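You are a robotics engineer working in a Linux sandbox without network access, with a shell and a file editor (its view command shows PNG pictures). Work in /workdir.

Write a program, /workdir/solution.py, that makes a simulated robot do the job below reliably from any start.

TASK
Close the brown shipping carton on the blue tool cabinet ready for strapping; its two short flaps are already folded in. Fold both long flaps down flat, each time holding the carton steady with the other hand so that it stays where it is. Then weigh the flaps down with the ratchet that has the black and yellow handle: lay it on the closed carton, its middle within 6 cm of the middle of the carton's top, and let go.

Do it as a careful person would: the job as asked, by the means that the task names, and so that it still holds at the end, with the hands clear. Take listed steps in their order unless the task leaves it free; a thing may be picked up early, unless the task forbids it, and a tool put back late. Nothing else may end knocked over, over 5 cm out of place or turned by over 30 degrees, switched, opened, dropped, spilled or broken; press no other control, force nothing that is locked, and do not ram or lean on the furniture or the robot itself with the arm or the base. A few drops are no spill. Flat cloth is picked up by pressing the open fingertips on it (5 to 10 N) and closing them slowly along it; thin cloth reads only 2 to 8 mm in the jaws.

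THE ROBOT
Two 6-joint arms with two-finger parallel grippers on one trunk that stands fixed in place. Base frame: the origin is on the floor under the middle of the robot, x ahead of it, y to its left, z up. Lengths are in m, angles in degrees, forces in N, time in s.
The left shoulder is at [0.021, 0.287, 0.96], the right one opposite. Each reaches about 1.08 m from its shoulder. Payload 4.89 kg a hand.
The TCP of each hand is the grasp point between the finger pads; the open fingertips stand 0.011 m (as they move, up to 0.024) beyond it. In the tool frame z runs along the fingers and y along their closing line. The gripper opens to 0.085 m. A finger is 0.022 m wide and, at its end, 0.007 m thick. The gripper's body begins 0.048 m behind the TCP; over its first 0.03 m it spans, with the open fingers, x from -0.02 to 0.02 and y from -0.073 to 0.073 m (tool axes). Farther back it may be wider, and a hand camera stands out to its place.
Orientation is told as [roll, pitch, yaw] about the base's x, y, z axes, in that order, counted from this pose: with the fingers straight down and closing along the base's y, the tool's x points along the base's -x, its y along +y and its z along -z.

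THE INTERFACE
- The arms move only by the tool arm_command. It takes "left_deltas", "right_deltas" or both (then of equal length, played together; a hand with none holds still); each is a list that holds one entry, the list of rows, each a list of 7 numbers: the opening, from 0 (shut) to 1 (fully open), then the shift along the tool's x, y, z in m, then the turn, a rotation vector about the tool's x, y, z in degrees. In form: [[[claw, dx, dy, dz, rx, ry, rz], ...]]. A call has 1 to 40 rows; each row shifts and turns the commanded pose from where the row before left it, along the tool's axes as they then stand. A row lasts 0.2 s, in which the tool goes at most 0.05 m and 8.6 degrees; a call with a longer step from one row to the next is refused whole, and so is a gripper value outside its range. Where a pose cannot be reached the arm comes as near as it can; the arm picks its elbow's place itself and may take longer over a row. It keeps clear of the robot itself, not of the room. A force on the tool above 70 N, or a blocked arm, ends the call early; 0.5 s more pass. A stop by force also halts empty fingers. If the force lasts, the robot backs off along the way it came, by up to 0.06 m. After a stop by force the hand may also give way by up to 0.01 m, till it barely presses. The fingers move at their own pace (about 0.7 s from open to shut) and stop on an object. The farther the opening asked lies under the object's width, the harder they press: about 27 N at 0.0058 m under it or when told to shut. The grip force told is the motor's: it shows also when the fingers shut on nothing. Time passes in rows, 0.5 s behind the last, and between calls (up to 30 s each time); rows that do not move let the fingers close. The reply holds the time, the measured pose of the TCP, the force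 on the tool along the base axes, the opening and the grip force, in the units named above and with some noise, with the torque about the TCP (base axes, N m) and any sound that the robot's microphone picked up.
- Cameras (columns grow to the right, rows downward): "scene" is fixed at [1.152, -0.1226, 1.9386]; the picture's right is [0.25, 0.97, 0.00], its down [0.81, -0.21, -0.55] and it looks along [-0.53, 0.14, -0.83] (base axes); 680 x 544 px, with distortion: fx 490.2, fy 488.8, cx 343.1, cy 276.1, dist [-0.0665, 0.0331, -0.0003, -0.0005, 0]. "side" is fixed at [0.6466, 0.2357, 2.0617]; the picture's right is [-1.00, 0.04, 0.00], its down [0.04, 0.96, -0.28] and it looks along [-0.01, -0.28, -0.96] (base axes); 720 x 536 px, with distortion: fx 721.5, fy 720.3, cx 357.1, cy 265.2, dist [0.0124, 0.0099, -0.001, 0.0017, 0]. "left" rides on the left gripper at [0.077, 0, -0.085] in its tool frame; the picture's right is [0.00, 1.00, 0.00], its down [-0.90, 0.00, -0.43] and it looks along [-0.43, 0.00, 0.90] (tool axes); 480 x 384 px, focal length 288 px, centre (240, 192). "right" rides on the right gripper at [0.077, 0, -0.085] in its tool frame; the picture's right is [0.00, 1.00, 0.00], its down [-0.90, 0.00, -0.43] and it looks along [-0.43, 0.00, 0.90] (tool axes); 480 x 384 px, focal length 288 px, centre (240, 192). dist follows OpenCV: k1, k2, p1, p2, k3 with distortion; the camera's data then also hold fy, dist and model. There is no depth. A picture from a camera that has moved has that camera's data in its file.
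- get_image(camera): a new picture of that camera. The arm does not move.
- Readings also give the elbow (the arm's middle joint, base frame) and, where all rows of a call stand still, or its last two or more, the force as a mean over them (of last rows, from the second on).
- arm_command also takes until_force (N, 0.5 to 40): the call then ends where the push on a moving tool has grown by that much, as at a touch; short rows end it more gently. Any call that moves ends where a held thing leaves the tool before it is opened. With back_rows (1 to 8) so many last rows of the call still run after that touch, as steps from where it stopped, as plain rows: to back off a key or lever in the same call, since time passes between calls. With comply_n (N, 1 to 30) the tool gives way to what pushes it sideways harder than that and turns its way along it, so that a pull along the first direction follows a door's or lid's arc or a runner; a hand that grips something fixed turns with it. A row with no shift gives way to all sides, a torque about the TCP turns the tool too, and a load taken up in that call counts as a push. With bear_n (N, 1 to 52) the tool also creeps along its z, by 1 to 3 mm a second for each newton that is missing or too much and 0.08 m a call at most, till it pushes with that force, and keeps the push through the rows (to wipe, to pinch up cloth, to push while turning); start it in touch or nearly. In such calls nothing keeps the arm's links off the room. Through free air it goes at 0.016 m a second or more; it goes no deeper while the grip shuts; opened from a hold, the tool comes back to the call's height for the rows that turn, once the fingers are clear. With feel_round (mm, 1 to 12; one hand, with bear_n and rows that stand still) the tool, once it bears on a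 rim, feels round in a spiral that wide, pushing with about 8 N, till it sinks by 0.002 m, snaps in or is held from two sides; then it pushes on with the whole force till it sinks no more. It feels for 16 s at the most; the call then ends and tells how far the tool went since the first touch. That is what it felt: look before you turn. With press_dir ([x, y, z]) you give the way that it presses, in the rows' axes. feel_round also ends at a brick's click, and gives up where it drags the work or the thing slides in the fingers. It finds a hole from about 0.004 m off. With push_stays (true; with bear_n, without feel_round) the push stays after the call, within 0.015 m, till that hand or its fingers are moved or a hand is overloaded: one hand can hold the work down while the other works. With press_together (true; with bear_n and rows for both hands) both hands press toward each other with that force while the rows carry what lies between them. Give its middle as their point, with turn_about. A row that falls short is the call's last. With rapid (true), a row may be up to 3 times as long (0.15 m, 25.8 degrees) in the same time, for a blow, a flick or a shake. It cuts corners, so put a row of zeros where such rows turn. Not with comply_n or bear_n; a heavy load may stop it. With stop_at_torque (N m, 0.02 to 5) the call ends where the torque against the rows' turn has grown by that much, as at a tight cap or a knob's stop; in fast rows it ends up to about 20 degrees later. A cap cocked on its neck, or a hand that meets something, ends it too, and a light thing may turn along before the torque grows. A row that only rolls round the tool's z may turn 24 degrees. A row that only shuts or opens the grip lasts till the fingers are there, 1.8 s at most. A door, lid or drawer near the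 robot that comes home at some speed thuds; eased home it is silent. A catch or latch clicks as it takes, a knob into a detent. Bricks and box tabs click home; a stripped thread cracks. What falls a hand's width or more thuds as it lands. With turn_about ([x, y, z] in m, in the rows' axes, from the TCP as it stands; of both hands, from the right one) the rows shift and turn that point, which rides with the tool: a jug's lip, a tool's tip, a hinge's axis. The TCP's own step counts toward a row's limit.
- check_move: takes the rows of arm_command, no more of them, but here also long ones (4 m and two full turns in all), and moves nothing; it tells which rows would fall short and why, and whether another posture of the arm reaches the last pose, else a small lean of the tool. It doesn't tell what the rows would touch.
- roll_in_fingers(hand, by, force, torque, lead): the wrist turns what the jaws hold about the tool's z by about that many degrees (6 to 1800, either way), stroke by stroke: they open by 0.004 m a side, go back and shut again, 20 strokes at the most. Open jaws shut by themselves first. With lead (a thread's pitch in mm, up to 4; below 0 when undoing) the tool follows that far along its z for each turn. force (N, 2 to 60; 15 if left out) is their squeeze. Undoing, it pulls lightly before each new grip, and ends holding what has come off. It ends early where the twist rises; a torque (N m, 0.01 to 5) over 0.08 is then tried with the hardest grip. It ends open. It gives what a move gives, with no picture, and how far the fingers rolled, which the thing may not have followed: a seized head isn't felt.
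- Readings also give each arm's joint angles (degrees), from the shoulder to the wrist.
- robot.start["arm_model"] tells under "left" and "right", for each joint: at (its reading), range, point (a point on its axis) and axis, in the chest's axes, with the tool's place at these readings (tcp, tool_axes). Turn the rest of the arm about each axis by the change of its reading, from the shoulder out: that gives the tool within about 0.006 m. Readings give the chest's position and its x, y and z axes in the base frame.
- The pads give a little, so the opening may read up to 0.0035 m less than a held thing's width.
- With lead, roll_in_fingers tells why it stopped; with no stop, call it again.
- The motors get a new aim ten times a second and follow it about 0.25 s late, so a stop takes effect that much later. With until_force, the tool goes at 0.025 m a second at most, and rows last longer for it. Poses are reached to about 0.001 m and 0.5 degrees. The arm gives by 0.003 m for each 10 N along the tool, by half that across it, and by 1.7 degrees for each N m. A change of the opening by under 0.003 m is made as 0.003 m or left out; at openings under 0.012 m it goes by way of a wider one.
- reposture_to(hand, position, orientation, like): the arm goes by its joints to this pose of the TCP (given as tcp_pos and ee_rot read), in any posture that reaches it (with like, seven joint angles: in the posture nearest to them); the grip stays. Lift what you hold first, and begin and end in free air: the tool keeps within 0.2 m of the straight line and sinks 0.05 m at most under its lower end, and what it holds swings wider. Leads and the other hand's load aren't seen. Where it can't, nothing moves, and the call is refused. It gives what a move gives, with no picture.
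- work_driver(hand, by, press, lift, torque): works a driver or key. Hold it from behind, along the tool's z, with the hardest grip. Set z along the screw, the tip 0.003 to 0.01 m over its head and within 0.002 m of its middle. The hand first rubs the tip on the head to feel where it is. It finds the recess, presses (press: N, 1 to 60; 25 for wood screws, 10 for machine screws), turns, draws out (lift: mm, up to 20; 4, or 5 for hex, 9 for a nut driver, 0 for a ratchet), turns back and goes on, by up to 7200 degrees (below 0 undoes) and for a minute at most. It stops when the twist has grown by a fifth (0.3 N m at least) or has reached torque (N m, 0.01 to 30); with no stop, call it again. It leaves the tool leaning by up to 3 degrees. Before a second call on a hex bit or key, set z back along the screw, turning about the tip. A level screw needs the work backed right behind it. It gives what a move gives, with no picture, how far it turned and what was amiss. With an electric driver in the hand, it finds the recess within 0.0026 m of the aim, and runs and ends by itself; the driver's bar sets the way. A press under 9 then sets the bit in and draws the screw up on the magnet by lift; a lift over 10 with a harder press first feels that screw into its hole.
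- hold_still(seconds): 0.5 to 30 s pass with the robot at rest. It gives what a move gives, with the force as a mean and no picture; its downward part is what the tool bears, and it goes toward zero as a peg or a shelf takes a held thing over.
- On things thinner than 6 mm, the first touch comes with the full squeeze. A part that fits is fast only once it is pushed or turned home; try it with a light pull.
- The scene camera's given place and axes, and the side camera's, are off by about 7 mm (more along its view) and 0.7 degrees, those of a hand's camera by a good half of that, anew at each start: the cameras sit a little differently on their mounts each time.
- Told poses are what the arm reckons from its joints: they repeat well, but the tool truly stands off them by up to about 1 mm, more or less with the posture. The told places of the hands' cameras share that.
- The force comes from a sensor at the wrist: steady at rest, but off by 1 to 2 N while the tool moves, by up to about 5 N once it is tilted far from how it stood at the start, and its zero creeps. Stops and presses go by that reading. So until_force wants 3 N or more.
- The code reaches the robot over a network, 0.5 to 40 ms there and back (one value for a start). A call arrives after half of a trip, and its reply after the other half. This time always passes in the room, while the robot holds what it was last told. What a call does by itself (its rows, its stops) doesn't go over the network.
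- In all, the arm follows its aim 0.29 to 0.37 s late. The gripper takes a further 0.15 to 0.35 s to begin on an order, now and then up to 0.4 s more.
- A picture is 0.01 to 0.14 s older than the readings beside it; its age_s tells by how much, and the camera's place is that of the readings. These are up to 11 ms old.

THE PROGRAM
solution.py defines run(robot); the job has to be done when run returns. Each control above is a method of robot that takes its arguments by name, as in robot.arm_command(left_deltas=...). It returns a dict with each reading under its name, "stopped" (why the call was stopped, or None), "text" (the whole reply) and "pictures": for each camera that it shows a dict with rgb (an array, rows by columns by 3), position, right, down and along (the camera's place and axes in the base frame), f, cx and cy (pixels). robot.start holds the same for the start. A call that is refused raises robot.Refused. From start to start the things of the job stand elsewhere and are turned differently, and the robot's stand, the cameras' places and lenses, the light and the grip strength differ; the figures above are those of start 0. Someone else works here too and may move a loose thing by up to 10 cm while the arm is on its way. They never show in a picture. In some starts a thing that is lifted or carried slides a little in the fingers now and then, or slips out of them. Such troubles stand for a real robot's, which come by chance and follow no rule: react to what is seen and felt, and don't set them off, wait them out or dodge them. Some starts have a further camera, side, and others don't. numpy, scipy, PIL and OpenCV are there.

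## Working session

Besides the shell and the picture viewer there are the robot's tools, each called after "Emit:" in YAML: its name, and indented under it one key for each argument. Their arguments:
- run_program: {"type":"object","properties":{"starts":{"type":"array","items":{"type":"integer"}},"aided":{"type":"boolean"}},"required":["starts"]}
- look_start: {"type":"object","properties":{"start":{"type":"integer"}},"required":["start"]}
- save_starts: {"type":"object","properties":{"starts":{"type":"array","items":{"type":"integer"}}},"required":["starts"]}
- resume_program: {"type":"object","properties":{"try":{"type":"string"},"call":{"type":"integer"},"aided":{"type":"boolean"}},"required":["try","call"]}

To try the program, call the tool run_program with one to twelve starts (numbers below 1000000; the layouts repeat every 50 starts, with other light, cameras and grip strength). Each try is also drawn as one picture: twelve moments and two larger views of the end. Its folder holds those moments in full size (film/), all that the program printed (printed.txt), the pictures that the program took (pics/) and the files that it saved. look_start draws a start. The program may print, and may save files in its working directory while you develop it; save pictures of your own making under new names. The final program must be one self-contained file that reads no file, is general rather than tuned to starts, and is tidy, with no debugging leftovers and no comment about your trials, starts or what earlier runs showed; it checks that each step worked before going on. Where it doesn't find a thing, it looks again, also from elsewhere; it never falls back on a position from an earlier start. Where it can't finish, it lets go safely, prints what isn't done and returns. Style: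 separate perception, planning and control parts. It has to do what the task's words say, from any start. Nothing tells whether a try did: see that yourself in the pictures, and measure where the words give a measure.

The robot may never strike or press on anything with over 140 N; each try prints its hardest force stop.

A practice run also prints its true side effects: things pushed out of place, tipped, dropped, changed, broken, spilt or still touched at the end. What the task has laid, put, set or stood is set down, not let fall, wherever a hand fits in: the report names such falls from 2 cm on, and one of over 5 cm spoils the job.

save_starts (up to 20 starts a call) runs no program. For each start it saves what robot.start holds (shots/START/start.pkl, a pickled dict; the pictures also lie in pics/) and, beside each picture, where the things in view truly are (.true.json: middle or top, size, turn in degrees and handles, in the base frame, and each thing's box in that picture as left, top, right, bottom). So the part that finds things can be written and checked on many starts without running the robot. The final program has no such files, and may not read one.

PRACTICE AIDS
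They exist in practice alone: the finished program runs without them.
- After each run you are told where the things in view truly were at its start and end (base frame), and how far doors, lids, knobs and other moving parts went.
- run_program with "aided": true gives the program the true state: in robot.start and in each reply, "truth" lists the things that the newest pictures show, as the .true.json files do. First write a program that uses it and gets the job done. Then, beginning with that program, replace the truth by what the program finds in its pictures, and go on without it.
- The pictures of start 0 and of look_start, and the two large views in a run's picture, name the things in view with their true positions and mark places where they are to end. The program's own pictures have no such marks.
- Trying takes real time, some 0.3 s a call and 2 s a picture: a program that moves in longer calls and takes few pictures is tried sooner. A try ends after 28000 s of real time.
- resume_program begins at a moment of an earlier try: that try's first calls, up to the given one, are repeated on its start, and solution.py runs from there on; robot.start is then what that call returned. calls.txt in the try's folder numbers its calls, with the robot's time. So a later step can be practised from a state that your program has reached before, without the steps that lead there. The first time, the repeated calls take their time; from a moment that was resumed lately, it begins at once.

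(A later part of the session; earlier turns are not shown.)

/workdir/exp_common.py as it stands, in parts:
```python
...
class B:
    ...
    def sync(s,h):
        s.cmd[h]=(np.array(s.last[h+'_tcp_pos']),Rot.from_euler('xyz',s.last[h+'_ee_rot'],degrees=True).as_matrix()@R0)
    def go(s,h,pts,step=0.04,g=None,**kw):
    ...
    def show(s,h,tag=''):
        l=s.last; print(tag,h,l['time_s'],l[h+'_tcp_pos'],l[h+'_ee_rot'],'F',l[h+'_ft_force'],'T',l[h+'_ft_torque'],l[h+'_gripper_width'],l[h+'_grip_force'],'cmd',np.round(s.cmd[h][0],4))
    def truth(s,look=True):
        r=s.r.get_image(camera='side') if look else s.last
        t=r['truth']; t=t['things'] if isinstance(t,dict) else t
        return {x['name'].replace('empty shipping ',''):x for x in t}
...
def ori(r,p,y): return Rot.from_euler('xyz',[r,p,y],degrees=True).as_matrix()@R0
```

Emit:
run_program:
  starts: [6]
  aided: true

```text
start 6: the program ran to its end; ended at 92 s after 53 calls; force stops 0; side effects: none; picture: runs/003_start6/film.png
truly, at the start (base frame, m): empty shipping carton middle [0.6, 0.145, 1.051], turned 0.0 degrees; empty shipping carton front flap middle [0.6, 0.065, 1.192], turned to -35.2 degrees (shut -90.0, open 60.0); empty shipping carton back flap middle [0.6, 0.225, 1.192], turned to -35.2 degrees (shut -90.0, open 60.0); ratchet middle [0.736, -0.124, 0.976], turned -90.0 degrees; empty shipping carton left flap middle [0.494, 0.145, 1.142], turned to -90.0 degrees (shut -90.0, open 60.0); spanner middle [0.45, -0.105, 0.964], turned -90.0 degrees; aluminium block middle [0.54, 0.145, 1.016], turned -90.0 degrees; empty shipping carton right flap middle [0.706, 0.145, 1.142], turned to -90.0 degrees (shut -90.0, open 60.0)
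truly, at the end (base frame, m): empty shipping carton middle [0.6, 0.145, 1.051], turned 0.0 degrees; empty shipping carton front flap middle [0.6, 0.065, 1.192], turned to -35.9 degrees (shut -90.0, open 60.0); empty shipping carton back flap middle [0.6, 0.201, 1.147], turned to -90.0 degrees (shut -90.0, open 60.0); ratchet middle [0.736, -0.121, 0.976], turned -90.0 degrees; empty shipping carton right flap middle [0.706, 0.145, 1.142], turned to -90.0 degrees (shut -90.0, open 60.0); empty shipping carton left flap middle [0.494, 0.145, 1.142], turned to -90.0 degrees (shut -90.0, open 60.0); aluminium block middle [0.66, 0.145, 1.016], turned -90.0 degrees; aluminium block middle [0.54, 0.145, 1.016], turned -90.0 degrees; spanner middle [0.45, -0.105, 0.964], turned -90.0 degrees; top tool cabinet drawer middle [0.521, 0.0, 0.872], slid to 0.0 (shut 0.0, open 0.375)
truly, parts that move: empty shipping carton front flap turns from -90 (shut) to 60 (open) degrees: -35.2 at the start, -35.9 to -35.2 on the way, -35.9 at the end; empty shipping carton back flap turns from -90 (shut) to 60 (open) degrees: -35.2 at the start, -90 to -35.2 on the way, -90 at the end; empty shipping carton left flap turns from -90 (shut) to 60 (open) degrees: -90 at the start, -90 to -90 on the way, -90 at the end; empty shipping carton right flap turns from -90 (shut) to 60 (open) degrees: -90 at the start, -90 to -90 on the way, -90 at the end; top tool cabinet drawer slides from 0 (shut) to 375 (open) mm: 0 at the start, 0 to 0 on the way, 0 at the end; second tool cabinet drawer slides from 0 (shut) to 375 (open) mm: 0 at the start, 0 to 0 on the way, 0 at the end
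 block', 'centre': [0.54, 0.145, 1.016], 'size': [0.13, 0.07, 0.1], 'yaw': -90.0, 'tilt': 0, 'foot_top_z': [0.966, 1.066]}, {'name': 'spanner', 'centre': [0.45, -0.105, 0.964], 'size': [0.174, 0.03, 0.009], 'yaw': -90.0, 'tilt': 1, 'foot_top_z': [0.958, 0.969], 'handles': [[0.449, -0.106, 0.964]]}, {'name': 'top tool cabinet drawer', 'centre': [0.521, 0.0, 0.872], 'handles': [[0.358, 0.0, 0.912]], 'moves': 'slides', 'axis': [-1.0, 0.0, 0.0], 'now': 0.0, 'shut_open': [0.0, 0.375]}], 'pictures': {}}
{'stopped': None, 'text': 'every row is in reach', 'every row is in reach': '', 'truth': [{'name': 'empty shipping carton', 'centre': [0.6, 0.145, 1.051], 'size': [0.328, 0.228, 0.182], 'yaw': 0.0, 'tilt': 0, 'foot_top_z': [0.96, 1.142]}, {'name': 'empty shipping carton front flap', 'centre': [0.6, 0.065, 1.192], 'handles': [[0.6, 0.094, 1.232]], 'moves': 'turns', 'axis': [1.0, 0.0, 0.0], 'pivot': [0.6, 0.033, 1.147], 'now': -35.9, 'shut_open': [-90.0, 60.0]}, {'name': 'empty shipping carton back flap', 'centre': [0.6, 0.201, 1.147], 'handles': [[0.6, 0.152, 1.147]], 'moves': 'turns', 'axis': [-1.0, 0.0, 0.0], 'pivot': [0.6, 0.257, 1.147], 'now': -90.0, 'shut_open': [-90.0, 60.0]}, {'name': 'ratchet', 'centre': [0.736, -0.121, 0.976], 'size': [0.199, 0.034, 0.032], 'yaw': -90.0, 'tilt': 0, 'foot_top_z': [0.96, 0.992], 'handles': [[0.735, -0.068, 0.972]]}, {'name': 'empty shipping carton right flap', 'centre': [0.706, 0.145, 1.142], 'handles': [[0.656, 0.145, 1.142]], 'moves': 'turns', 'axis': [0.0, 1.0, 0.0], 'pivot': [0.762, 0.145, 1.142], 'now': -90.0, 'shut_open': [-90.0, 60.0]}, {'name': 'empty shipping carton left flap', 'centre': [0.494, 0.145, 1.142], 'handles': [[0.544, 0.145, 1.142]], 'moves': 'turns', 'axis': [0.0, -1.0, 0.0], 'pivot': [0.438, 0.145, 1.142], 'now': -90.0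, 'shut_open': [-90.0, 60.0]}, {'name': 'aluminium block', 'centre': [0.66, 0.145, 1.016], 'size': [0.13, 0.07, 0.1], 'yaw': -90.0, 'tilt': 0, 'foot_top_z': [0.966, 1.066]}, {'name': 'aluminium block', 'centre': [0.54, 0.145, 1.016], 'size': [0.13, 0.07, 0.1], 'yaw': -90.0, 'tilt': 0, 'foot_top_z': [0.966, 1.066]}, {'name': 'spanner', 'centre': [0.45, -0.105, 0.964], 'size': [0.174, 0.03, 0.009], 'yaw': -90.0, 'tilt': 1, 'foot_top_z': [0.958, 0.969], 'handles': [[0.449, -0.106, 0.964]]}, {'name': 'top tool cabinet drawer', 'centre': [0.521, 0.0, 0.872], 'handles': [[0.358, 0.0, 0.912]], 'moves': 'slides', 'axis': [-1.0, 0.0, 0.0], 'now': 0.0, 'shut_open': [0.0, 0.375]}], 'pictures': {}}
```

```bash
cd /workdir; cut -c1-260 runs/003_start6/printed.txt; ls runs/003_start6 runs/003_start6/*/ | head -60
```

```text
['stopped', 'text', 'time_s', 'left_tcp_pos', 'left_ee_rot', 'left_ft_force', 'left_ft_torque', 'left_gripper_width', 'left_grip_force', 'left_joint angles', 'left_elbow', 'right_tcp_pos', 'right_ee_rot', 'right_ft_force', 'right_ft_torque', 'right_gripper_wid
<class 'list'>
time_s: 1.9
left_tcp_pos: [0.5502, 0.2246, 1.3396]
left_ee_rot: [-0.1, 0.3, 0.0]
left_ft_force: [-0.5, 0.0, -0.2]
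left_ft_torque: [-0.02, -0.08, 0.0]
left_gripper_width: 0.0
left_grip_force: 16.9
left_joint angles: [7.0, 10.4, 0.0, 48.1, 58.3, 89.9, 7.0]
left_elbow: [0.1359, 0.404, 1.378]
right_tcp_pos: [0.3727, -0.1077, 1.3441]
right_ee_rot: [0.0, 0.0, 0.0]
right_ft_force: [0.7, 0.2, -0.1]
right_ft_torque: [-0.02, 0.11, 0.0]
right_gripper_width: 0.0853
right_grip_force: 0.1
right_joint angles: [27.3, -2.1, 0.0, 61.2, 59.1, 90.0, 27.3]
right_elbow: [0.043, -0.4209, 1.3851]
left joints allow a turn about the tool's z of: [180.0, -160.0]
chest position: [0.0001, 0.0, 0.9601]
chest axes: [[1.0, -0.0001, 0.0], [0.0001, 1.0, 0.0], [0.0, 0.0, 1.0]] []
 left 3.3 [0.55, 0.2347, 1.249] [-0.1, 0.3, 0.1] F [0.3, 0.0, 0.5] T [-0.01, 0.03, 0.01] 0.0 17.5 cmd [0.55   0.2348 1.2485]
50 left 5.7 [0.5497, 0.214, 1.2349] [-0.1, 0.2, 0.1] F [-0.3, 0.3, 0.6] T [-0.05, -0.04, 0.0] 0.0 17.3 cmd [0.55   0.2141 1.2343]
 {'carton': [0.6, 0.145, 1.051], 'carton front flap': -35.2, 'carton back flap': -38.6, 'ratchet': [0.736, -0.124, 0.976], 'carton left flap': -90.0, 'carton right flap': -90.0, 'aluminium block': [0.66, 0.145, 1.016], 'spanner': [0.45, -0.105, 0.964], 'top to
40 left 8.1 [0.5499, 0.2037, 1.225] [-0.1, 0.2, 0.1] F [0.0, 0.0, 0.1] T [-0.01, 0.01, -0.01] 0.0 17.3 cmd [0.55   0.204  1.2244]
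 {'carton': [0.6, 0.145, 1.051], 'carton front flap': -35.2, 'carton back flap': -48.3, 'ratchet': [0.736, -0.124, 0.976], 'carton left flap': -90.0, 'carton right flap': -90.0, 'aluminium block': [0.66, 0.145, 1.016], 'spanner': [0.45, -0.105, 0.964], 'top to
30 left 10.4 [0.5499, 0.1959, 1.2132] [-0.1, 0.2, 0.1] F [-0.3, 0.2, 0.2] T [-0.03, -0.03, 0.0] 0.0 17.6 cmd [0.55   0.1957 1.213 ]
 {'carton': [0.6, 0.145, 1.051], 'carton front flap': -35.2, 'carton back flap': -58.4, 'ratchet': [0.736, -0.124, 0.976], 'carton left flap': -90.0, 'carton right flap': -90.0, 'aluminium block': [0.66, 0.145, 1.016], 'spanner': [0.45, -0.105, 0.964], 'top to
20 left 12.7 [0.55, 0.1895, 1.2007] [-0.1, 0.2, 0.1] F [-0.4, -0.2, 0.6] T [0.02, -0.05, 0.01] 0.0 17.1 cmd [0.55   0.1895 1.2004]
 {'carton': [0.6, 0.145, 1.051], 'carton front flap': -35.3, 'carton back flap': -68.8, 'ratchet': [0.736, -0.124, 0.976], 'carton left flap': -90.0, 'carton right flap': -90.0, 'aluminium block': [0.66, 0.145, 1.016], 'top tool cabinet drawer': 0.0, 'spanner'
10 left 15.0 [0.5496, 0.1856, 1.1874] [-0.1, 0.2, 0.1] F [0.3, -0.3, 0.0] T [0.05, 0.05, 0.01] 0.0 17.3 cmd [0.55   0.1856 1.1869]
 {'carton': [0.6, 0.145, 1.051], 'carton front flap': -35.3, 'carton back flap': -79.0, 'ratchet': [0.736, -0.124, 0.976], 'carton left flap': -90.0, 'carton right flap': -90.0, 'aluminium block': [0.66, 0.145, 1.016], 'top tool cabinet drawer': 0.0, 'spanner'
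3 left 17.1 [0.5499, 0.1839, 1.1779] [-0.1, 0.2, 0.1] F [0.7, 0.2, 0.3] T [-0.03, 0.1, 0.0] 0.0 17.0 cmd [0.55   0.1842 1.1772]
 {'carton': [0.6, 0.145, 1.051], 'carton front flap': -35.3, 'carton back flap': -86.2, 'ratchet': [0.736, -0.124, 0.976], 'carton left flap': -90.0, 'carton right flap': -90.0, 'aluminium block': [0.66, 0.145, 1.016], 'top tool cabinet drawer': 0.0, 'spanner'
stopped stopped in row 6 (left hand): the force on the tool changed by as much as was asked; the commanded pose now lies on the row's line, as far along as the tool got
down left 18.9 [0.5504, 0.181, 1.1727] [-0.1, 0.2, 0.1] F [0.4, 0.2, 1.4] T [-0.1, 0.06, 0.01] 0.0 11.1 cmd [0.5504 0.181  1.1727]
 left 20.1 [0.5504, 0.1813, 1.1728] [-0.1, 0.2, 0.1] F [0.5, 0.4, 0.7] T [-0.08, 0.08, 0.01] 0.0 11.2 cmd [0.5504 0.181  1.1727]
 {'carton': [0.6, 0.145, 1.051], 'carton front flap': -35.4, 'carton back flap': -90.0, 'ratchet': [0.736, -0.124, 0.976], 'carton left flap': -90.0, 'aluminium block': [0.66, 0.145, 1.016], 'carton right flap': -90.0, 'top tool cabinet drawer': 0.0, 'spanner'
rel {'carton': [0.6, 0.145, 1.051], 'carton front flap': -35.4, 'carton back flap': -90.0, 'ratchet': [0.736, -0.124, 0.976], 'carton left flap': -90.0, 'carton right flap': -90.0, 'aluminium block': [0.66, 0.145, 1.016], 'spanner': [0.45, -0.105, 0.964]}
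10s {'carton': [0.6, 0.145, 1.051], 'carton front flap': -35.4, 'carton back flap': -90.0, 'ratchet': [0.736, -0.124, 0.976], 'carton left flap': -90.0, 'carton right flap': -90.0, 'aluminium block': [0.66, 0.145, 1.016], 'spanner': [0.45, -0.105, 0.964]}
stopped stopped in row 9 (left hand): the force on the tool changed by as much as was asked; the commanded pose now lies on the row's line, as far along as the tool got
down left 38.7 [0.5497, 0.183, 1.1727] [0.3, -0.5, 0.1] F [0.3, -0.4, 2.0] T [0.05, 0.01, 0.01] 0.0 11.0 cmd [0.5497 0.183  1.1727]
 left 59.2 [0.5496, 0.1831, 1.1728] [0.4, -0.5, 0.1] F [0.1, -0.3, 1.3] T [0.04, 0.01, 0.01] 0.0 11.1 cmd [0.5497 0.183  1.1727]
 {'carton': [0.6, 0.145, 1.051], 'carton front flap': -35.9, 'carton back flap': -90.0, 'ratchet': [0.736, -0.124, 0.976], 'carton left flap': -90.0, 'aluminium block': [0.66, 0.145, 1.016], 'carton right flap': -90.0, 'top tool cabinet drawer': 0.0, 'spanner'
rel {'carton': [0.6, 0.145, 1.051], 'carton front flap': -35.9, 'carton back flap': -90.0, 'ratchet': [0.736, -0.124, 0.976], 'carton left flap': -90.0, 'carton right flap': -90.0, 'aluminium block': [0.66, 0.145, 1.016], 'spanner': [0.45, -0.105, 0.964]}
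10s {'carton': [0.6, 0.145, 1.051], 'carton front flap': -35.9, 'carton back flap': -90.0, 'ratchet': [0.736, -0.124, 0.976], 'carton left flap': -90.0, 'carton right flap': -90.0, 'aluminium block': [0.66, 0.145, 1.016], 'spanner': [0.45, -0.105, 0.964]}
 right 78.4 [0.7363, -0.1104, 1.1492] [0.2, 0.0, 89.8] F [-0.2, 0.3, 0.1] T [-0.06, -0.02, 0.0] 0.0513 0.1 cmd [ 0.736 -0.11   1.15 ]
 right 81.0 [0.736, -0.1102, 0.9863] [0.0, 0.0, 89.8] F [0.2, -0.2, -0.1] T [0.03, 0.04, 0.01] 0.0513 0.1 cmd [ 0.736 -0.11   0.987]
 right 83.2 [0.7359, -0.1102, 0.9864] [0.0, 0.0, 89.8] F [0.4, 0.2, -0.2] T [-0.01, 0.06, 0.02] 0.0232 21.4 cmd [ 0.736 -0.11   0.987]
stopped stopped in row 4 (right hand): the held thing left the tool; the commanded pose is now the measured one
 right 86.1 [0.7359, -0.1104, 1.049] [0.0, 0.0, 89.8] F [0.6, 0.0, -0.6] T [0.0, 0.08, -0.02] 0.0 12.8 cmd [ 0.7358 -0.1104  1.0487]
 {'carton': [0.6, 0.145, 1.051], 'carton front flap': -35.9, 'carton back flap': -90.0, 'ratchet': [0.735, -0.121, 0.976], 'aluminium block': [0.54, 0.145, 1.016], 'carton right flap': -90.0, 'spanner': [0.45, -0.105, 0.964], 'top tool cabinet drawer': 0.0, 'c
{'name': 'ratchet', 'centre': [0.735, -0.121, 0.976], 'size': [0.199, 0.034, 0.032], 'yaw': -90.0, 'tilt': 0, 'foot_top_z': [0.96, 0.992], 'handles': [[0.735, -0.068, 0.972]]}
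{'stopped': None, 'text': 'right hand would fall short: row 1 (row 1: joint 3 at its end (1 is at the shoulder); short by 0.268 m and 0.0 degrees; no clear posture reaches the last pose from here)', 'right hand would fall short': 'row 1 (row 1: joint 3 at its 
{'stopped': None, 'text': 'every row is in reach', 'every row is in reach': '', 'truth': [{'name': 'empty shipping carton', 'centre': [0.6, 0.145, 1.051], 'size': [0.328, 0.228, 0.182], 'yaw': 0.0, 'tilt': 0, 'foot_top_z': [0.96, 1.142]}, {'name': 'empty shipp
runs/003_start6:
calls.txt
film
film.png
pics
printed.txt
solution.py

runs/003_start6/film/:
00_0s.png
01_6s.png
02_12s.png
03_17s.png
04_20s.png
05_33s.png
06_59s.png
07_72s.png
08_78s.png
09_85s.png
10_90s.png
11_92s.png

runs/003_start6/pics/:
000_left.json
000_left.png
000_right.json
000_right.png
000_scene.json
000_scene.png
000_side.json
000_side.png
006_side.json
006_side.png
009_side.json
009_side.png
012_side.json
012_side.png
016_side.json
016_side.png
019_side.json
019_side.png
023_side.json
023_side.png
026_side.json
026_side.png
027_left.json
027_left.png
028_scene.json
028_scene.png
030_side.json
030_side.png
033_side.json
033_side.png
039_side.json
039_side.png
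041_side.json
041_side.png
044_side.json
044_side.png
049_right.json
```

View /workdir/runs/003_start6/film.png

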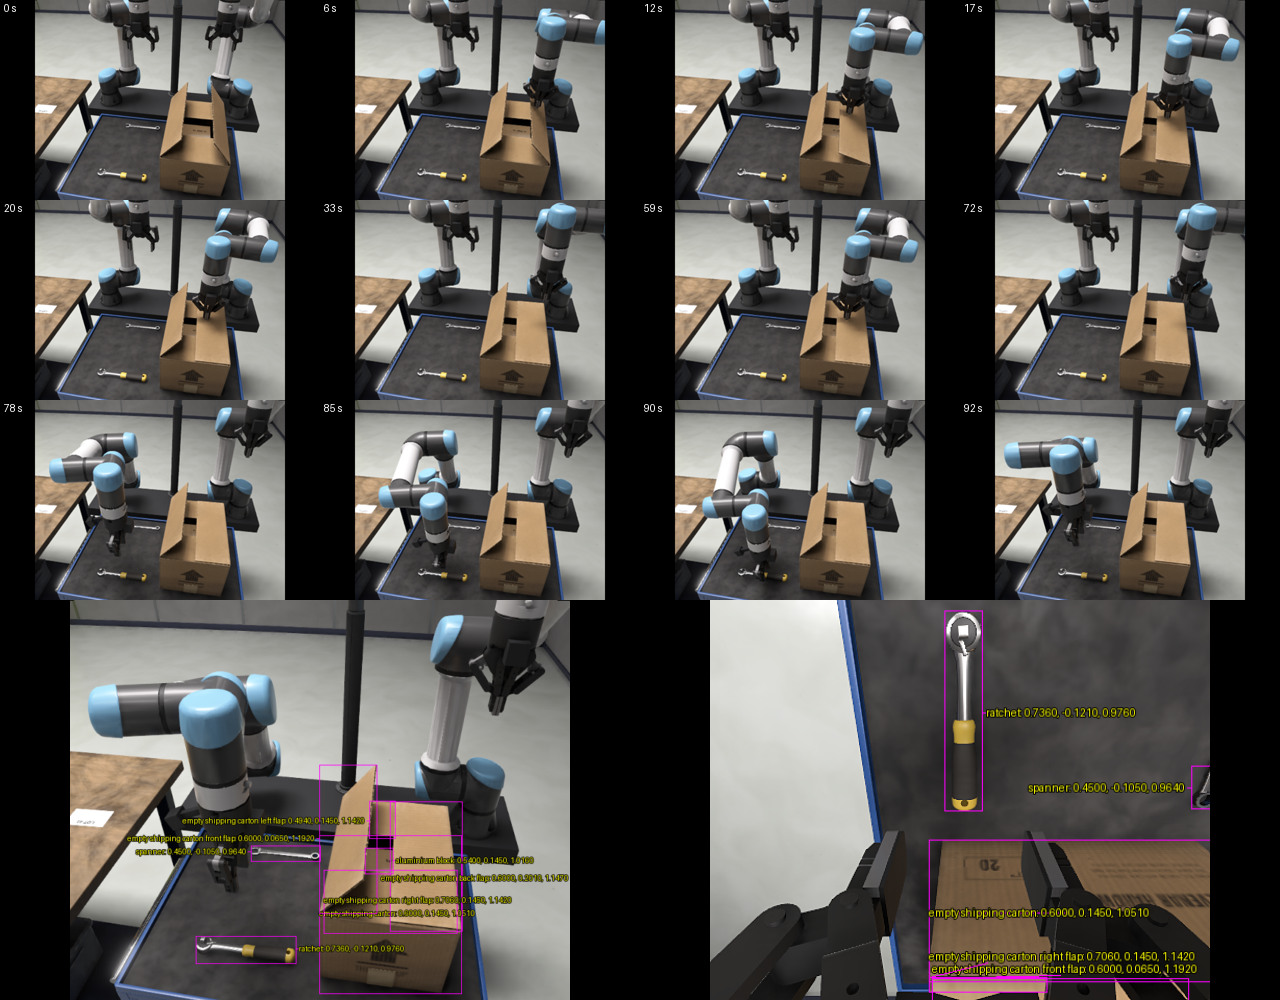

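```bash
cd /workdir; cat exp_common.py > solution.py; cat >> solution.py <<'E'
def run(robot):
    b=B(robot); t=b.truth(False); C=np.array(t['carton']['centre']); rat=t['ratchet']
    corner=C+[-0.164,-0.114,0.091]
    d=np.array([1,1,0])/2**.5; th=math.radians(50); up=np.array([0,0,1.])
    z=math.sin(th)*d-math.cos(th)*up; y=np.cross(up,d); R=np.c_[np.cross(y,z),y,z]
    w=0.055; tip=0.02
    P=corner+d*(w/2-tip*math.sin(th)-0.011*math.cos(th))+up*(-0.025+tip*math.cos(th)-0.011*math.sin(th))
    P=P+y*0.004
    print('P',P)
    b.go('right',[(P-0.06*d+0.15*up,R),(P-0.06*d,R),(P-0.015*d,R)],g=w/0.085); b.last=robot.hold_still(seconds=0.6); b.show('right')
    robot.get_image(camera='right')
    g=w/0.085
    def call(tag,rows,**kw):
        try:
            b.last=robot.arm_command(right_deltas=[rows],**kw); b.show('right',tag); print('   ',b.last['stopped'],[l for l in b.last['text'].split('\n') if not l.startswith(('left','right_','chest','time'))])
            b.last=robot.hold_still(seconds=0.6); b.show('right','  still'); print('   ',b.truth()['carton']['centre'])
        except robot.Refused as e: print(tag,'refused',e)
    pd=[float(x) for x in R.T@d]
    call('bear',[[g,0,0,0,0,0,0]]*12,bear_n=6,press_dir=pd,comply_n=2,push_stays=True)
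    call('bear',[[g,0,0,0,0,0,0]]*12,bear_n=6,press_dir=pd,comply_n=2,push_stays=True)
    call('squeeze',[[g-0.04,0,0,0,0,0,0]]*3)
    call('bear',[[g-0.04,0,0,0,0,0,0]]*8,bear_n=6,press_dir=pd,push_stays=True)
    robot.get_image(camera='right'); robot.get_image(camera='scene')
    b.last=robot.hold_still(seconds=10); b.show('right','  still')
    b.sync('right')
    b.go('right',[(P-0.06*d,R),(P-0.06*d+0.15*up,R)],g=0.7)
    a=math.radians(rat['yaw']); ax=np.array([math.cos(a),math.sin(a),0])
    Rr=ori(0,0,rat['yaw']%180)
    for off in (-0.014,-0.035,-0.014):
        rat=b.truth().get('ratchet',rat)
        G=np.array(rat['centre'])+off*ax; G[2]=0.987
        b.go('right',[(G+0.2*up,Rr)],g=0.6); b.last=robot.hold_still(seconds=1); b.show('right','empty')
        b.go('right',[(G,Rr)],step=0.02)
        b.go('right',[(G,Rr)],g=0.); b.show('right','gripped')
        b.go('right',[(G+0.08*up,Rr)],step=0.01); b.last=robot.hold_still(seconds=2); b.show('right','lifted'); robot.get_image(camera='right'); print(b.truth().get('ratchet'))
        b.go('right',[(G,Rr)],step=0.02); b.go('right',[(G,Rr)],g=0.6); b.go('right',[(G+0.2*up,Rr)])
E
```

```text
(no output)
```

Emit:
run_program:
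  starts: [12]
  aided: true

```text
start 12: the program ran to its end; ended at 85 s after 55 calls; force stops 0; side effects: none; picture: runs/004_start12/film.png
truly, at the start (base frame, m): empty shipping carton middle [0.6, 0.148, 1.051], turned 0.0 degrees; empty shipping carton front flap middle [0.6, 0.068, 1.192], turned to -35.2 degrees (shut -90.0, open 60.0); empty shipping carton back flap middle [0.6, 0.228, 1.192], turned to -35.2 degrees (shut -90.0, open 60.0); ratchet middle [0.65, -0.198, 0.976], turned -140.0 degrees; empty shipping carton left flap middle [0.494, 0.148, 1.142], turned to -90.0 degrees (shut -90.0, open 60.0); spanner middle [0.45, -0.102, 0.964], turned -90.0 degrees; aluminium block middle [0.54, 0.148, 1.016], turned -90.0 degrees; empty shipping carton right flap middle [0.706, 0.148, 1.142], turned to -90.0 degrees (shut -90.0, open 60.0)
truly, at the end (base frame, m): empty shipping carton middle [0.6, 0.15, 1.051], turned 0.0 degrees; empty shipping carton front flap middle [0.6, 0.07, 1.192], turned to -35.6 degrees (shut -90.0, open 60.0); empty shipping carton back flap middle [0.601, 0.229, 1.192], turned to -35.6 degrees (shut -90.0, open 60.0); ratchet middle [0.656, -0.194, 0.976], turned -139.0 degrees; empty shipping carton left flap middle [0.494, 0.15, 1.142], turned to -90.0 degrees (shut -90.0, open 60.0); spanner middle [0.45, -0.102, 0.964], turned -90.0 degrees; empty shipping carton right flap middle [0.706, 0.149, 1.142], turned to -90.0 degrees (shut -90.0, open 60.0); aluminium block middle [0.66, 0.149, 1.016], turned -90.0 degrees; top tool cabinet drawer middle [0.521, 0.0, 0.872], slid to 0.0 (shut 0.0, open 0.375); aluminium block middle [0.54, 0.15, 1.016], turned -90.0 degrees
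truly, parts that move: empty shipping carton front flap turns from -90 (shut) to 60 (open) degrees: -35.2 at the start, -35.6 to -35.2 on the way, -35.6 at the end; empty shipping carton back flap turns from -90 (shut) to 60 (open) degrees: -35.2 at the start, -35.6 to -35.2 on the way, -35.6 at the end; empty shipping carton left flap turns from -90 (shut) to 60 (open) degrees: -90 at the start, -90 to -90 on the way, -90 at the end; empty shipping carton right flap turns from -90 (shut) to 60 (open) degrees: -90 at the start, -90 to -90 on the way, -90 at the end; top tool cabinet drawer slides from 0 (shut) to 375 (open) mm: 0 at the start, 0 to 0 on the way, 0 at the end; second tool cabinet drawer slides from 0 (shut) to 375 (open) mm: 0 at the start, 0 to 0 on the way, 0 at the end; third tool cabinet drawer slides from 0 (shut) to 375 (open) mm: 0 at the start, 0 to 0 on the way, 0 at the end
1218] [0.1, -49.9, 44.6] F [-1.0, -8.6, -0.5] T [0.2, -0.02, -0.06] 0.0525 2.8 cmd [0.4262 0.0298 1.1214]
    [0.6, 0.148, 1.051]
bear right 18.1 [0.437, 0.0387, 1.1218] [0.1, -49.9, 44.6] F [-1.1, -7.5, -0.4] T [0.17, -0.02, -0.07] 0.0518 2.2 cmd [0.4262 0.0298 1.1214]
    None ["right joints allow a turn about the tool's z of: [180.0, -160.0]"]
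  still right 19.2 [0.437, 0.0388, 1.1218] [0.1, -49.9, 44.6] F [-0.9, -7.4, 0.1] T [0.16, 0.02, -0.03] 0.0518 2.1 cmd [0.4262 0.0298 1.1214]
    [0.6, 0.149, 1.051]
  still right 29.8 [0.4372, 0.0396, 1.1222] [0.2, -49.8, 44.6] F [-2.8, -7.7, -1.3] T [0.17, 0.05, -0.05] 0.0518 1.5 cmd [0.4262 0.0298 1.1214]
empty right 35.7 [0.6611, -0.1872, 1.1865] [-0.1, -0.5, 40.4] F [-0.3, -1.8, 0.1] T [0.25, -0.02, 0.01] 0.0512 0.0 cmd [ 0.6607 -0.189   1.187 ]
gripped right 40.3 [0.6624, -0.1869, 0.9867] [-0.1, -0.5, 40.4] F [0.4, -1.2, 0.1] T [0.2, 0.07, 0.01] 0.0243 42.2 cmd [ 0.6607 -0.189   0.987 ]
lifted right 45.2 [0.6619, -0.1869, 1.0667] [0.1, -0.3, 40.4] F [0.4, -1.3, -2.0] T [0.18, 0.05, -0.02] 0.024 41.6 cmd [ 0.6607 -0.189   1.067 ]
{'name': 'ratchet', 'centre': [0.654, -0.194, 1.037], 'size': [0.199, 0.034, 0.032], 'yaw': -140.0, 'tilt': 42, 'foot_top_z': [0.959, 1.115], 'handles': [[0.687, -0.167, 1.069]]}
empty right 52.4 [0.6791, -0.1715, 1.1864] [-0.1, -0.5, 40.5] F [-0.2, -1.3, 0.0] T [0.18, -0.03, -0.01] 0.0515 0.0 cmd [ 0.6788 -0.1735  1.187 ]
gripped right 57.3 [0.68, -0.171, 0.9864] [-0.1, -0.4, 40.5] F [-0.8, -1.1, 0.2] T [0.23, -0.08, 0.03] 0.0285 41.7 cmd [ 0.6788 -0.1735  0.987 ]
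lifted right 62.1 [0.6804, -0.1711, 1.0659] [0.0, -0.3, 40.4] F [-0.6, -1.5, -3.3] T [0.31, -0.21, -0.01] 0.0285 41.9 cmd [ 0.6788 -0.1735  1.067 ]
{'name': 'ratchet', 'centre': [0.653, -0.196, 1.05], 'size': [0.199, 0.034, 0.032], 'yaw': -140.0, 'tilt': 7, 'foot_top_z': [1.022, 1.078], 'handles': [[0.693, -0.162, 1.052]]}
empty right 69.6 [0.6649, -0.1844, 1.1859] [-0.3, -0.2, 40.5] F [0.1, -0.7, -0.7] T [0.1, 0.03, 0.0] 0.0515 0.1 cmd [ 0.6637 -0.187   1.187 ]
gripped right 74.7 [0.6655, -0.1841, 0.9856] [-0.3, -0.2, 40.5] F [-0.1, -0.9, 0.8] T [0.19, -0.05, 0.02] 0.0243 41.8 cmd [ 0.6637 -0.187   0.987 ]
lifted right 79.5 [0.6651, -0.1847, 1.0662] [0.0, 0.0, 40.5] F [-0.3, -1.6, -1.5] T [0.2, 0.01, -0.01] 0.024 41.4 cmd [ 0.6637 -0.187   1.067 ]
{'name': 'ratchet', 'centre': [0.658, -0.192, 1.038], 'size': [0.199, 0.034, 0.032], 'yaw': -139.0, 'tilt': 42, 'foot_top_z': [0.959, 1.117], 'handles': [[0.69, -0.165, 1.07]]}
```

```bash
cd /workdir; cut -c1-230 runs/004_start12/printed.txt | head -16; cd runs/004_start12; ls pics/*right.png; python3 -c "
import cv2,glob,numpy as np
f=sorted(glob.glob('pics/*right.png'))[1:6]; s=sorted(glob.glob('pics/*scene.png'))[1]
im=[cv2.imread(x) for x in f]+[cv2.resize(cv2.imread(s),(480,384))]
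cv2.imwrite('/workdir/v/a.png',np.vstack([np.hstack(im[:3]),np.hstack(im[3:])]))"
```

```text
P [0.43678379 0.04044064 1.12142926]
 right 4.8 [0.426, 0.0298, 1.1212] [0.1, -50.0, 44.8] F [-0.5, -2.0, -0.3] T [0.22, -0.06, 0.14] 0.055 0.1 cmd [0.4262 0.0298 1.1214]
bear right 8.0 [0.4301, 0.0343, 1.1213] [0.1, -50.0, 44.8] F [0.4, -2.6, -0.9] T [0.32, -0.05, 0.26] 0.055 0.0 cmd [0.4262 0.0298 1.1214]
    None ["right joints allow a turn about the tool's z of: [180.0, -160.0]"]
  still right 9.1 [0.4319, 0.0357, 1.1214] [0.1, -50.0, 44.8] F [0.4, -2.0, 0.2] T [0.19, 0.04, 0.21] 0.055 0.0 cmd [0.4262 0.0298 1.1214]
    [0.6, 0.148, 1.051]
bear right 12.2 [0.4358, 0.0392, 1.1214] [0.2, -49.9, 44.6] F [-1.2, -4.2, -0.8] T [0.18, 0.01, 0.08] 0.0557 1.0 cmd [0.4262 0.0298 1.1214]
    None ["right joints allow a turn about the tool's z of: [180.0, -160.0]"]
  still right 13.3 [0.4362, 0.0393, 1.1215] [0.2, -49.9, 44.5] F [-2.0, -5.1, -1.1] T [0.15, 0.03, 0.02] 0.0557 1.4 cmd [0.4262 0.0298 1.1214]
    [0.6, 0.148, 1.051]
squeeze right 14.7 [0.437, 0.0384, 1.1218] [0.1, -49.9, 44.5] F [-0.9, -9.0, -0.1] T [0.18, 0.02, -0.05] 0.0525 2.7 cmd [0.4262 0.0298 1.1214]
    None ["right joints allow a turn about the tool's z of: [180.0, -160.0]"]
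  still right 15.8 [0.437, 0.0385, 1.1218] [0.1, -49.9, 44.6] F [-1.0, -8.6, -0.5] T [0.2, -0.02, -0.06] 0.0525 2.8 cmd [0.4262 0.0298 1.1214]
    [0.6, 0.148, 1.051]
bear right 18.1 [0.437, 0.0387, 1.1218] [0.1, -49.9, 44.6] F [-1.1, -7.5, -0.4] T [0.17, -0.02, -0.07] 0.0518 2.2 cmd [0.4262 0.0298 1.1214]
    None ["right joints allow a turn about the tool's z of: [180.0, -160.0]"]
pics/000_right.png
pics/003_right.png
pics/019_right.png
pics/033_right.png
pics/048_right.png
pics/063_right.png
```

View /workdir/v/a.png

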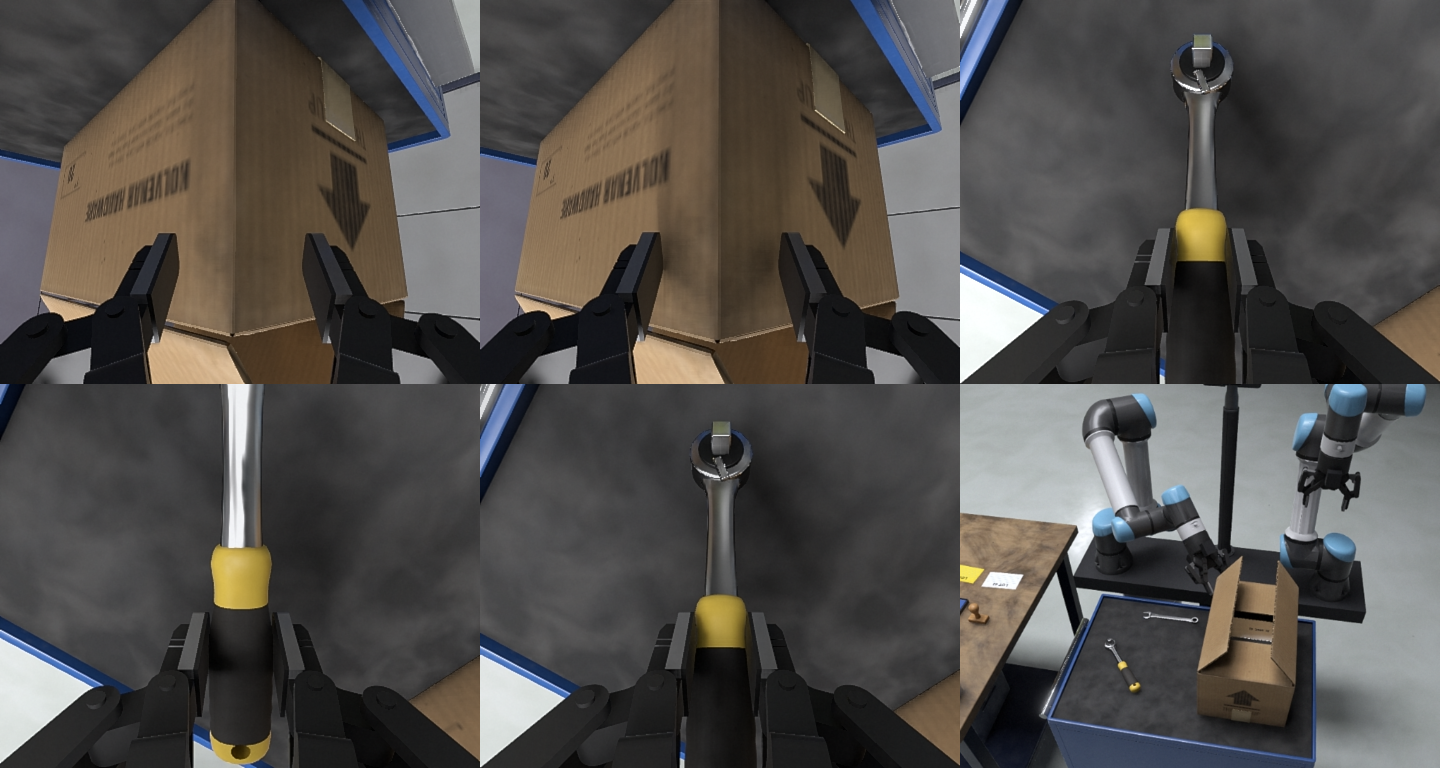

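```bash
cd /workdir; cat exp_common.py > solution.py; cat >> solution.py <<'E'
def run(robot):
    b=B(robot); t=b.truth(False); C=np.array(t['carton']['centre']); rat=t['ratchet']; up=np.array([0,0,1.])
    a=math.radians(rat['yaw']); ax=np.array([math.cos(a),math.sin(a),0])
    Rr=ori(0,0,rat['yaw']%180)
    for off in (0.02,0.03,0.04):
        rat=b.truth().get('ratchet',rat)
        G=np.array(rat['centre'])+off*ax; G[2]=0.987
        b.go('right',[(G+0.1*up,Rr)],g=0.55); b.last=robot.hold_still(seconds=3); e=b.last
        b.go('right',[(G,Rr)],step=0.02)
        b.go('right',[(G,Rr)],g=0.)
        b.go('right',[(G+0.1*up,Rr)],step=0.02); l=b.last=robot.hold_still(seconds=3)
        r=b.truth().get('ratchet')
        print(off,l['right_gripper_width'],l['right_grip_force'],np.round(np.subtract(l['right_ft_force'],e['right_ft_force']),2),np.round(np.subtract(l['right_ft_torque'],e['right_ft_torque']),3),r['centre'],r['tilt'])
        if off==0.03: robot.get_image(camera='right')
        b.go('right',[(G,Rr)],step=0.02); b.go('right',[(G,Rr)],g=0.55); b.go('right',[(G+0.1*up,Rr)])
    R=ori(35,0,0)
    P=C+[0,-0.114-0.024*0.57-0.007*0.82-0.002,0.06]
    b.go('right',[(P+[0,-0.08,0.1],R),(P+[0,-0.02,0],R),(P,R)],g=0.); e=robot.hold_still(seconds=1)
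    for i in range(1,11):
        b.go('right',[(P+[0,0.001*i,0],R)]); l=robot.hold_still(seconds=0.8)
        print(i,l['right_tcp_pos'],np.round(np.subtract(l['right_ft_force'],e['right_ft_force']),1),b.truth()['carton']['centre'])
    l=robot.hold_still(seconds=10);print(l['right_tcp_pos'],np.round(np.subtract(l['right_ft_force'],e['right_ft_force']),1),b.truth()['carton']['centre'])
    b.go('right',[(P+[0,-0.08,0.1],R)])
E
```

```text
(no output)
```

Emit:
run_program:
  starts: [6]
  aided: true

```text
start 6: the program ran to its end; ended at 99 s after 69 calls; force stops 0; side effects: none; picture: runs/005_start6/film.png
truly, at the start (base frame, m): empty shipping carton middle [0.6, 0.145, 1.051], turned 0.0 degrees; empty shipping carton front flap middle [0.6, 0.065, 1.192], turned to -35.2 degrees (shut -90.0, open 60.0); empty shipping carton back flap middle [0.6, 0.225, 1.192], turned to -35.2 degrees (shut -90.0, open 60.0); ratchet middle [0.736, -0.124, 0.976], turned -90.0 degrees; empty shipping carton left flap middle [0.494, 0.145, 1.142], turned to -90.0 degrees (shut -90.0, open 60.0); spanner middle [0.45, -0.105, 0.964], turned -90.0 degrees; aluminium block middle [0.54, 0.145, 1.016], turned -90.0 degrees; empty shipping carton right flap middle [0.706, 0.145, 1.142], turned to -90.0 degrees (shut -90.0, open 60.0)
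truly, at the end (base frame, m): empty shipping carton middle [0.6, 0.149, 1.051], turned 0.0 degrees; empty shipping carton front flap middle [0.6, 0.07, 1.192], turned to -35.8 degrees (shut -90.0, open 60.0); empty shipping carton back flap middle [0.6, 0.229, 1.192], turned to -35.8 degrees (shut -90.0, open 60.0); ratchet middle [0.675, -0.12, 0.976], turned -51.0 degrees; empty shipping carton left flap middle [0.494, 0.149, 1.142], turned to -90.0 degrees (shut -90.0, open 60.0); empty shipping carton right flap middle [0.706, 0.149, 1.142], turned to -90.0 degrees (shut -90.0, open 60.0); spanner middle [0.45, -0.105, 0.964], turned -90.0 degrees; aluminium block middle [0.54, 0.149, 1.016], turned -90.0 degrees; aluminium block middle [0.66, 0.149, 1.016], turned -90.0 degrees; top tool cabinet drawer middle [0.521, 0.0, 0.872], slid to 0.0 (shut 0.0, open 0.375); second tool cabinet drawer middle [0.521, 0.0, 0.779], slid to 0.0 (shut 0.0, open 0.375)
truly, parts that move: empty shipping carton front flap turns from -90 (shut) to 60 (open) degrees: -35.2 at the start, -35.8 to -35.2 on the way, -35.8 at the end; empty shipping carton back flap turns from -90 (shut) to 60 (open) degrees: -35.2 at the start, -35.8 to -35.2 on the way, -35.8 at the end; empty shipping carton left flap turns from -90 (shut) to 60 (open) degrees: -90 at the start, -90 to -90 on the way, -90 at the end; empty shipping carton right flap turns from -90 (shut) to 60 (open) degrees: -90 at the start, -90 to -90 on the way, -90 at the end; top tool cabinet drawer slides from 0 (shut) to 375 (open) mm: 0 at the start, 0 to 0 on the way, 0 at the end; second tool cabinet drawer slides from 0 (shut) to 375 (open) mm: 0 at the start, 0 to 0 on the way, 0 at the end; third tool cabinet drawer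 slides from 0 (shut) to 375 (open) mm: 0 at the start, 0 to 0 on the way, 0 at the end
0.02 0.0 13.9 [ 0.3 -0.7 -0.2] [ 0.08  0.03 -0.03] [0.664, -0.124, 0.976] 0
0.03 0.0 17.0 [ 0.   0.2 -0.2] [-0.05  0.   -0.01] [0.663, -0.124, 0.976] 0
0.04 0.0 15.7 [ 0.1 -0.7 -0.4] [ 0.1   0.02 -0.01] [0.663, -0.124, 0.976] 0
1 [0.5994, 0.0106, 1.1103] [0.4 0.3 0.1] [0.6, 0.145, 1.051]
2 [0.5998, 0.0113, 1.1103] [ 0.  -0.1  0.1] [0.6, 0.145, 1.051]
3 [0.5996, 0.012, 1.1103] [-0.1 -1.6  0.2] [0.6, 0.145, 1.051]
4 [0.5996, 0.0121, 1.1103] [ 0.1 -3.1  0.1] [0.6, 0.145, 1.051]
5 [0.5998, 0.0123, 1.1102] [ 0.2 -5.4 -0.3] [0.6, 0.145, 1.051]
6 [0.5998, 0.0127, 1.1103] [ 0.1 -8.  -0.6] [0.6, 0.146, 1.051]
7 [0.6001, 0.0129, 1.1103] [ -2.5 -11.6  -0.9] [0.6, 0.146, 1.051]
8 [0.6001, 0.0135, 1.1104] [  0.1 -11.2  -0.5] [0.6, 0.146, 1.051]
9 [0.6001, 0.0142, 1.1108] [ -2.5 -14.   -1.4] [0.6, 0.147, 1.051]
10 [0.6001, 0.0146, 1.1104] [  0.2 -13.6  -1. ] [0.6, 0.148, 1.051]
[0.6, 0.0168, 1.1104] [ 0.1 -9.2 -1.3] [0.6, 0.149, 1.051]
```

```bash
cd /workdir/runs/005_start6; head -24 calls.txt | cut -c1-200; ls film pics | head -30; python3 -c "
import cv2,glob,numpy as np
f=sorted(glob.glob('film/*.png'))[0:5]; s=sorted(glob.glob('pics/*right.png'))[1]
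im=[cv2.resize(cv2.imread(x),(480,384)) for x in f+[s]]
cv2.imwrite('/workdir/v/a.png',np.vstack([np.hstack(im[:3]),np.hstack(im[3:])]))"
```

```text
1 0.1 s get_image
2 3.2 s arm_command
3 6.8 s hold_still
4 8.7 s arm_command
5 10.4 s arm_command
6 12.1 s arm_command
7 15.7 s hold_still
8 15.7 s get_image
9 17.4 s arm_command
10 19.0 s arm_command
11 20.3 s arm_command
12 20.3 s get_image
13 21.5 s arm_command
14 25.0 s hold_still
15 26.8 s arm_command
16 28.5 s arm_command
17 30.2 s arm_command
18 33.7 s hold_still
19 33.8 s get_image
20 33.8 s get_image
21 35.6 s arm_command
22 38.1 s arm_command
23 39.5 s arm_command
24 39.5 s get_image
film:
00_0s.png
01_7s.png
02_17s.png
03_25s.png
04_36s.png
05_44s.png
06_58s.png
07_63s.png
08_75s.png
09_80s.png
10_97s.png
11_99s.png

pics:
000_left.json
000_left.png
000_right.json
000_right.png
000_scene.json
000_scene.png
000_side.json
000_side.png
001_side.json
001_side.png
010_side.json
010_side.png
015_side.json
015_side.png
024_side.json
```

View /workdir/v/a.png

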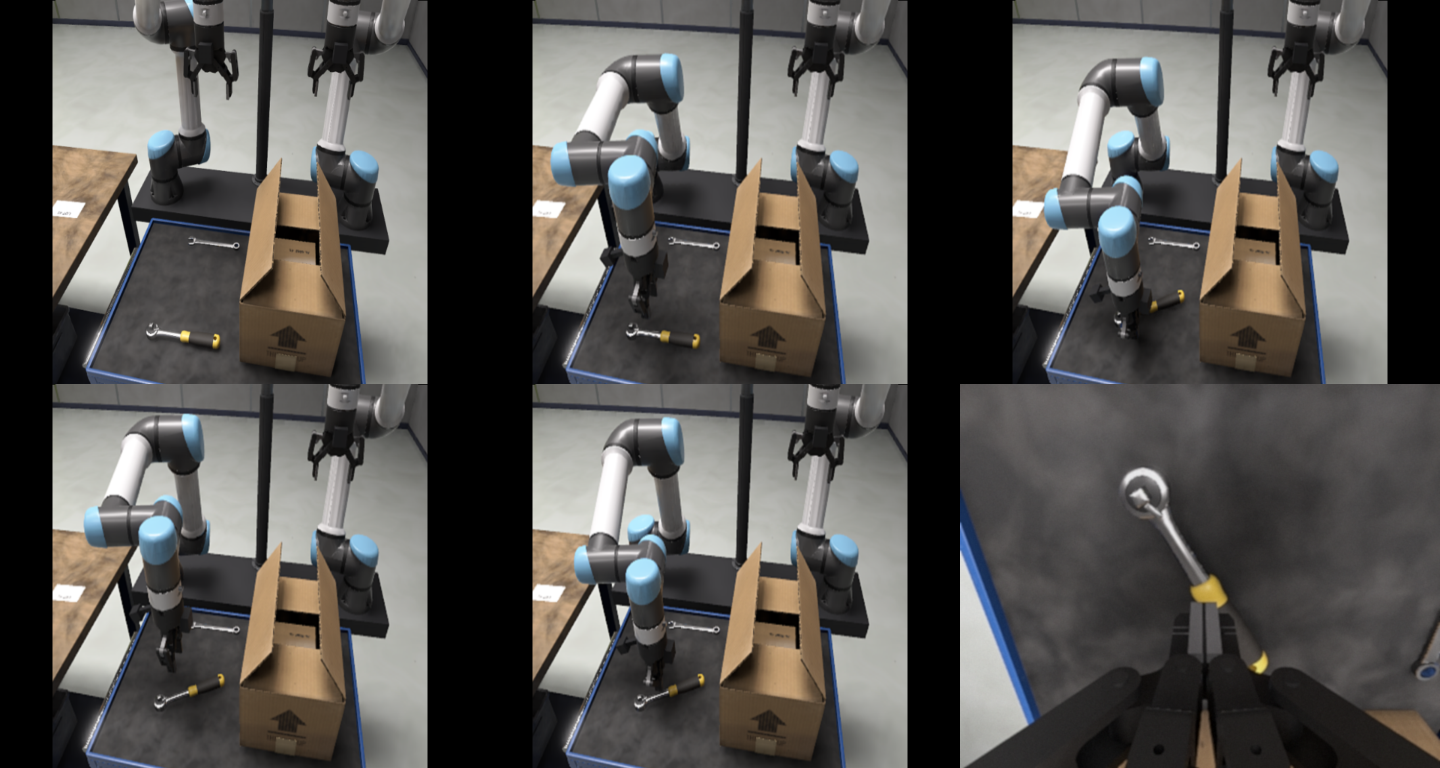

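```bash
cd /workdir/runs/005_start6; head -8 printed.txt | cut -c1-200; cat pics/025_right.json 2>/dev/null; ls pics/*right*
```

```text
0.02 0.0 13.9 [ 0.3 -0.7 -0.2] [ 0.08  0.03 -0.03] [0.664, -0.124, 0.976] 0
0.03 0.0 17.0 [ 0.   0.2 -0.2] [-0.05  0.   -0.01] [0.663, -0.124, 0.976] 0
0.04 0.0 15.7 [ 0.1 -0.7 -0.4] [ 0.1   0.02 -0.01] [0.663, -0.124, 0.976] 0
1 [0.5994, 0.0106, 1.1103] [0.4 0.3 0.1] [0.6, 0.145, 1.051]
2 [0.5998, 0.0113, 1.1103] [ 0.  -0.1  0.1] [0.6, 0.145, 1.051]
3 [0.5996, 0.012, 1.1103] [-0.1 -1.6  0.2] [0.6, 0.145, 1.051]
4 [0.5996, 0.0121, 1.1103] [ 0.1 -3.1  0.1] [0.6, 0.145, 1.051]
5 [0.5998, 0.0123, 1.1102] [ 0.2 -5.4 -0.3] [0.6, 0.145, 1.051]
{"position": [0.6636, -0.2309, 1.1708], "right": [-1.0, 0.0007, -0.0011], "down": [0.0002, 0.9016, 0.4327], "along": [0.0013, 0.4327, -0.9016], "f": 288.2, "cx": 240.0, "cy": 192.0, "age_s": 0.112}pics/000_right.json
pics/000_right.png
pics/025_right.json
pics/025_right.png
```

```bash
cd /workdir; cat exp_common.py > solution.py; cat >> solution.py <<'E'
def run(robot):
    b=B(robot); up=np.array([0,0,1.]); b.g['right']=0.55
    for off in (0.03,0.02,0.04):
        rat=b.truth()['ratchet']; print(rat['centre'],rat['yaw'])
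        a=math.radians(rat['yaw']); ax=np.array([math.cos(a),math.sin(a),0])
        Rr=ori(0,0,rat['yaw']%180)
        G=np.array(rat['centre'])+off*ax; G[2]=0.987
        b.go('right',[(G+0.1*up,Rr)],g=0.55); b.last=robot.hold_still(seconds=3); e=b.last
        b.go('right',[(G,Rr)],step=0.02); b.show('right'); 
        if off==0.03: robot.get_image(camera='right')
        b.go('right',[(G,Rr)],g=0.); b.show('right')
        if off==0.03: robot.get_image(camera='right')
        b.go('right',[(G+0.1*up,Rr)],step=0.02); l=b.last=robot.hold_still(seconds=3)
        r=b.truth().get('ratchet')
        print(off,l['right_gripper_width'],l['right_grip_force'],np.round(np.subtract(l['right_ft_force'],e['right_ft_force']),2),np.round(np.subtract(l['right_ft_torque'],e['right_ft_torque']),3),r['centre'],r['tilt'])
        if off==0.03: robot.get_image(camera='right')
        b.go('right',[(G,Rr)],step=0.02); b.go('right',[(G,Rr)],g=0.55); b.go('right',[(G+0.1*up,Rr)])
E
```

```text
(no output)
```

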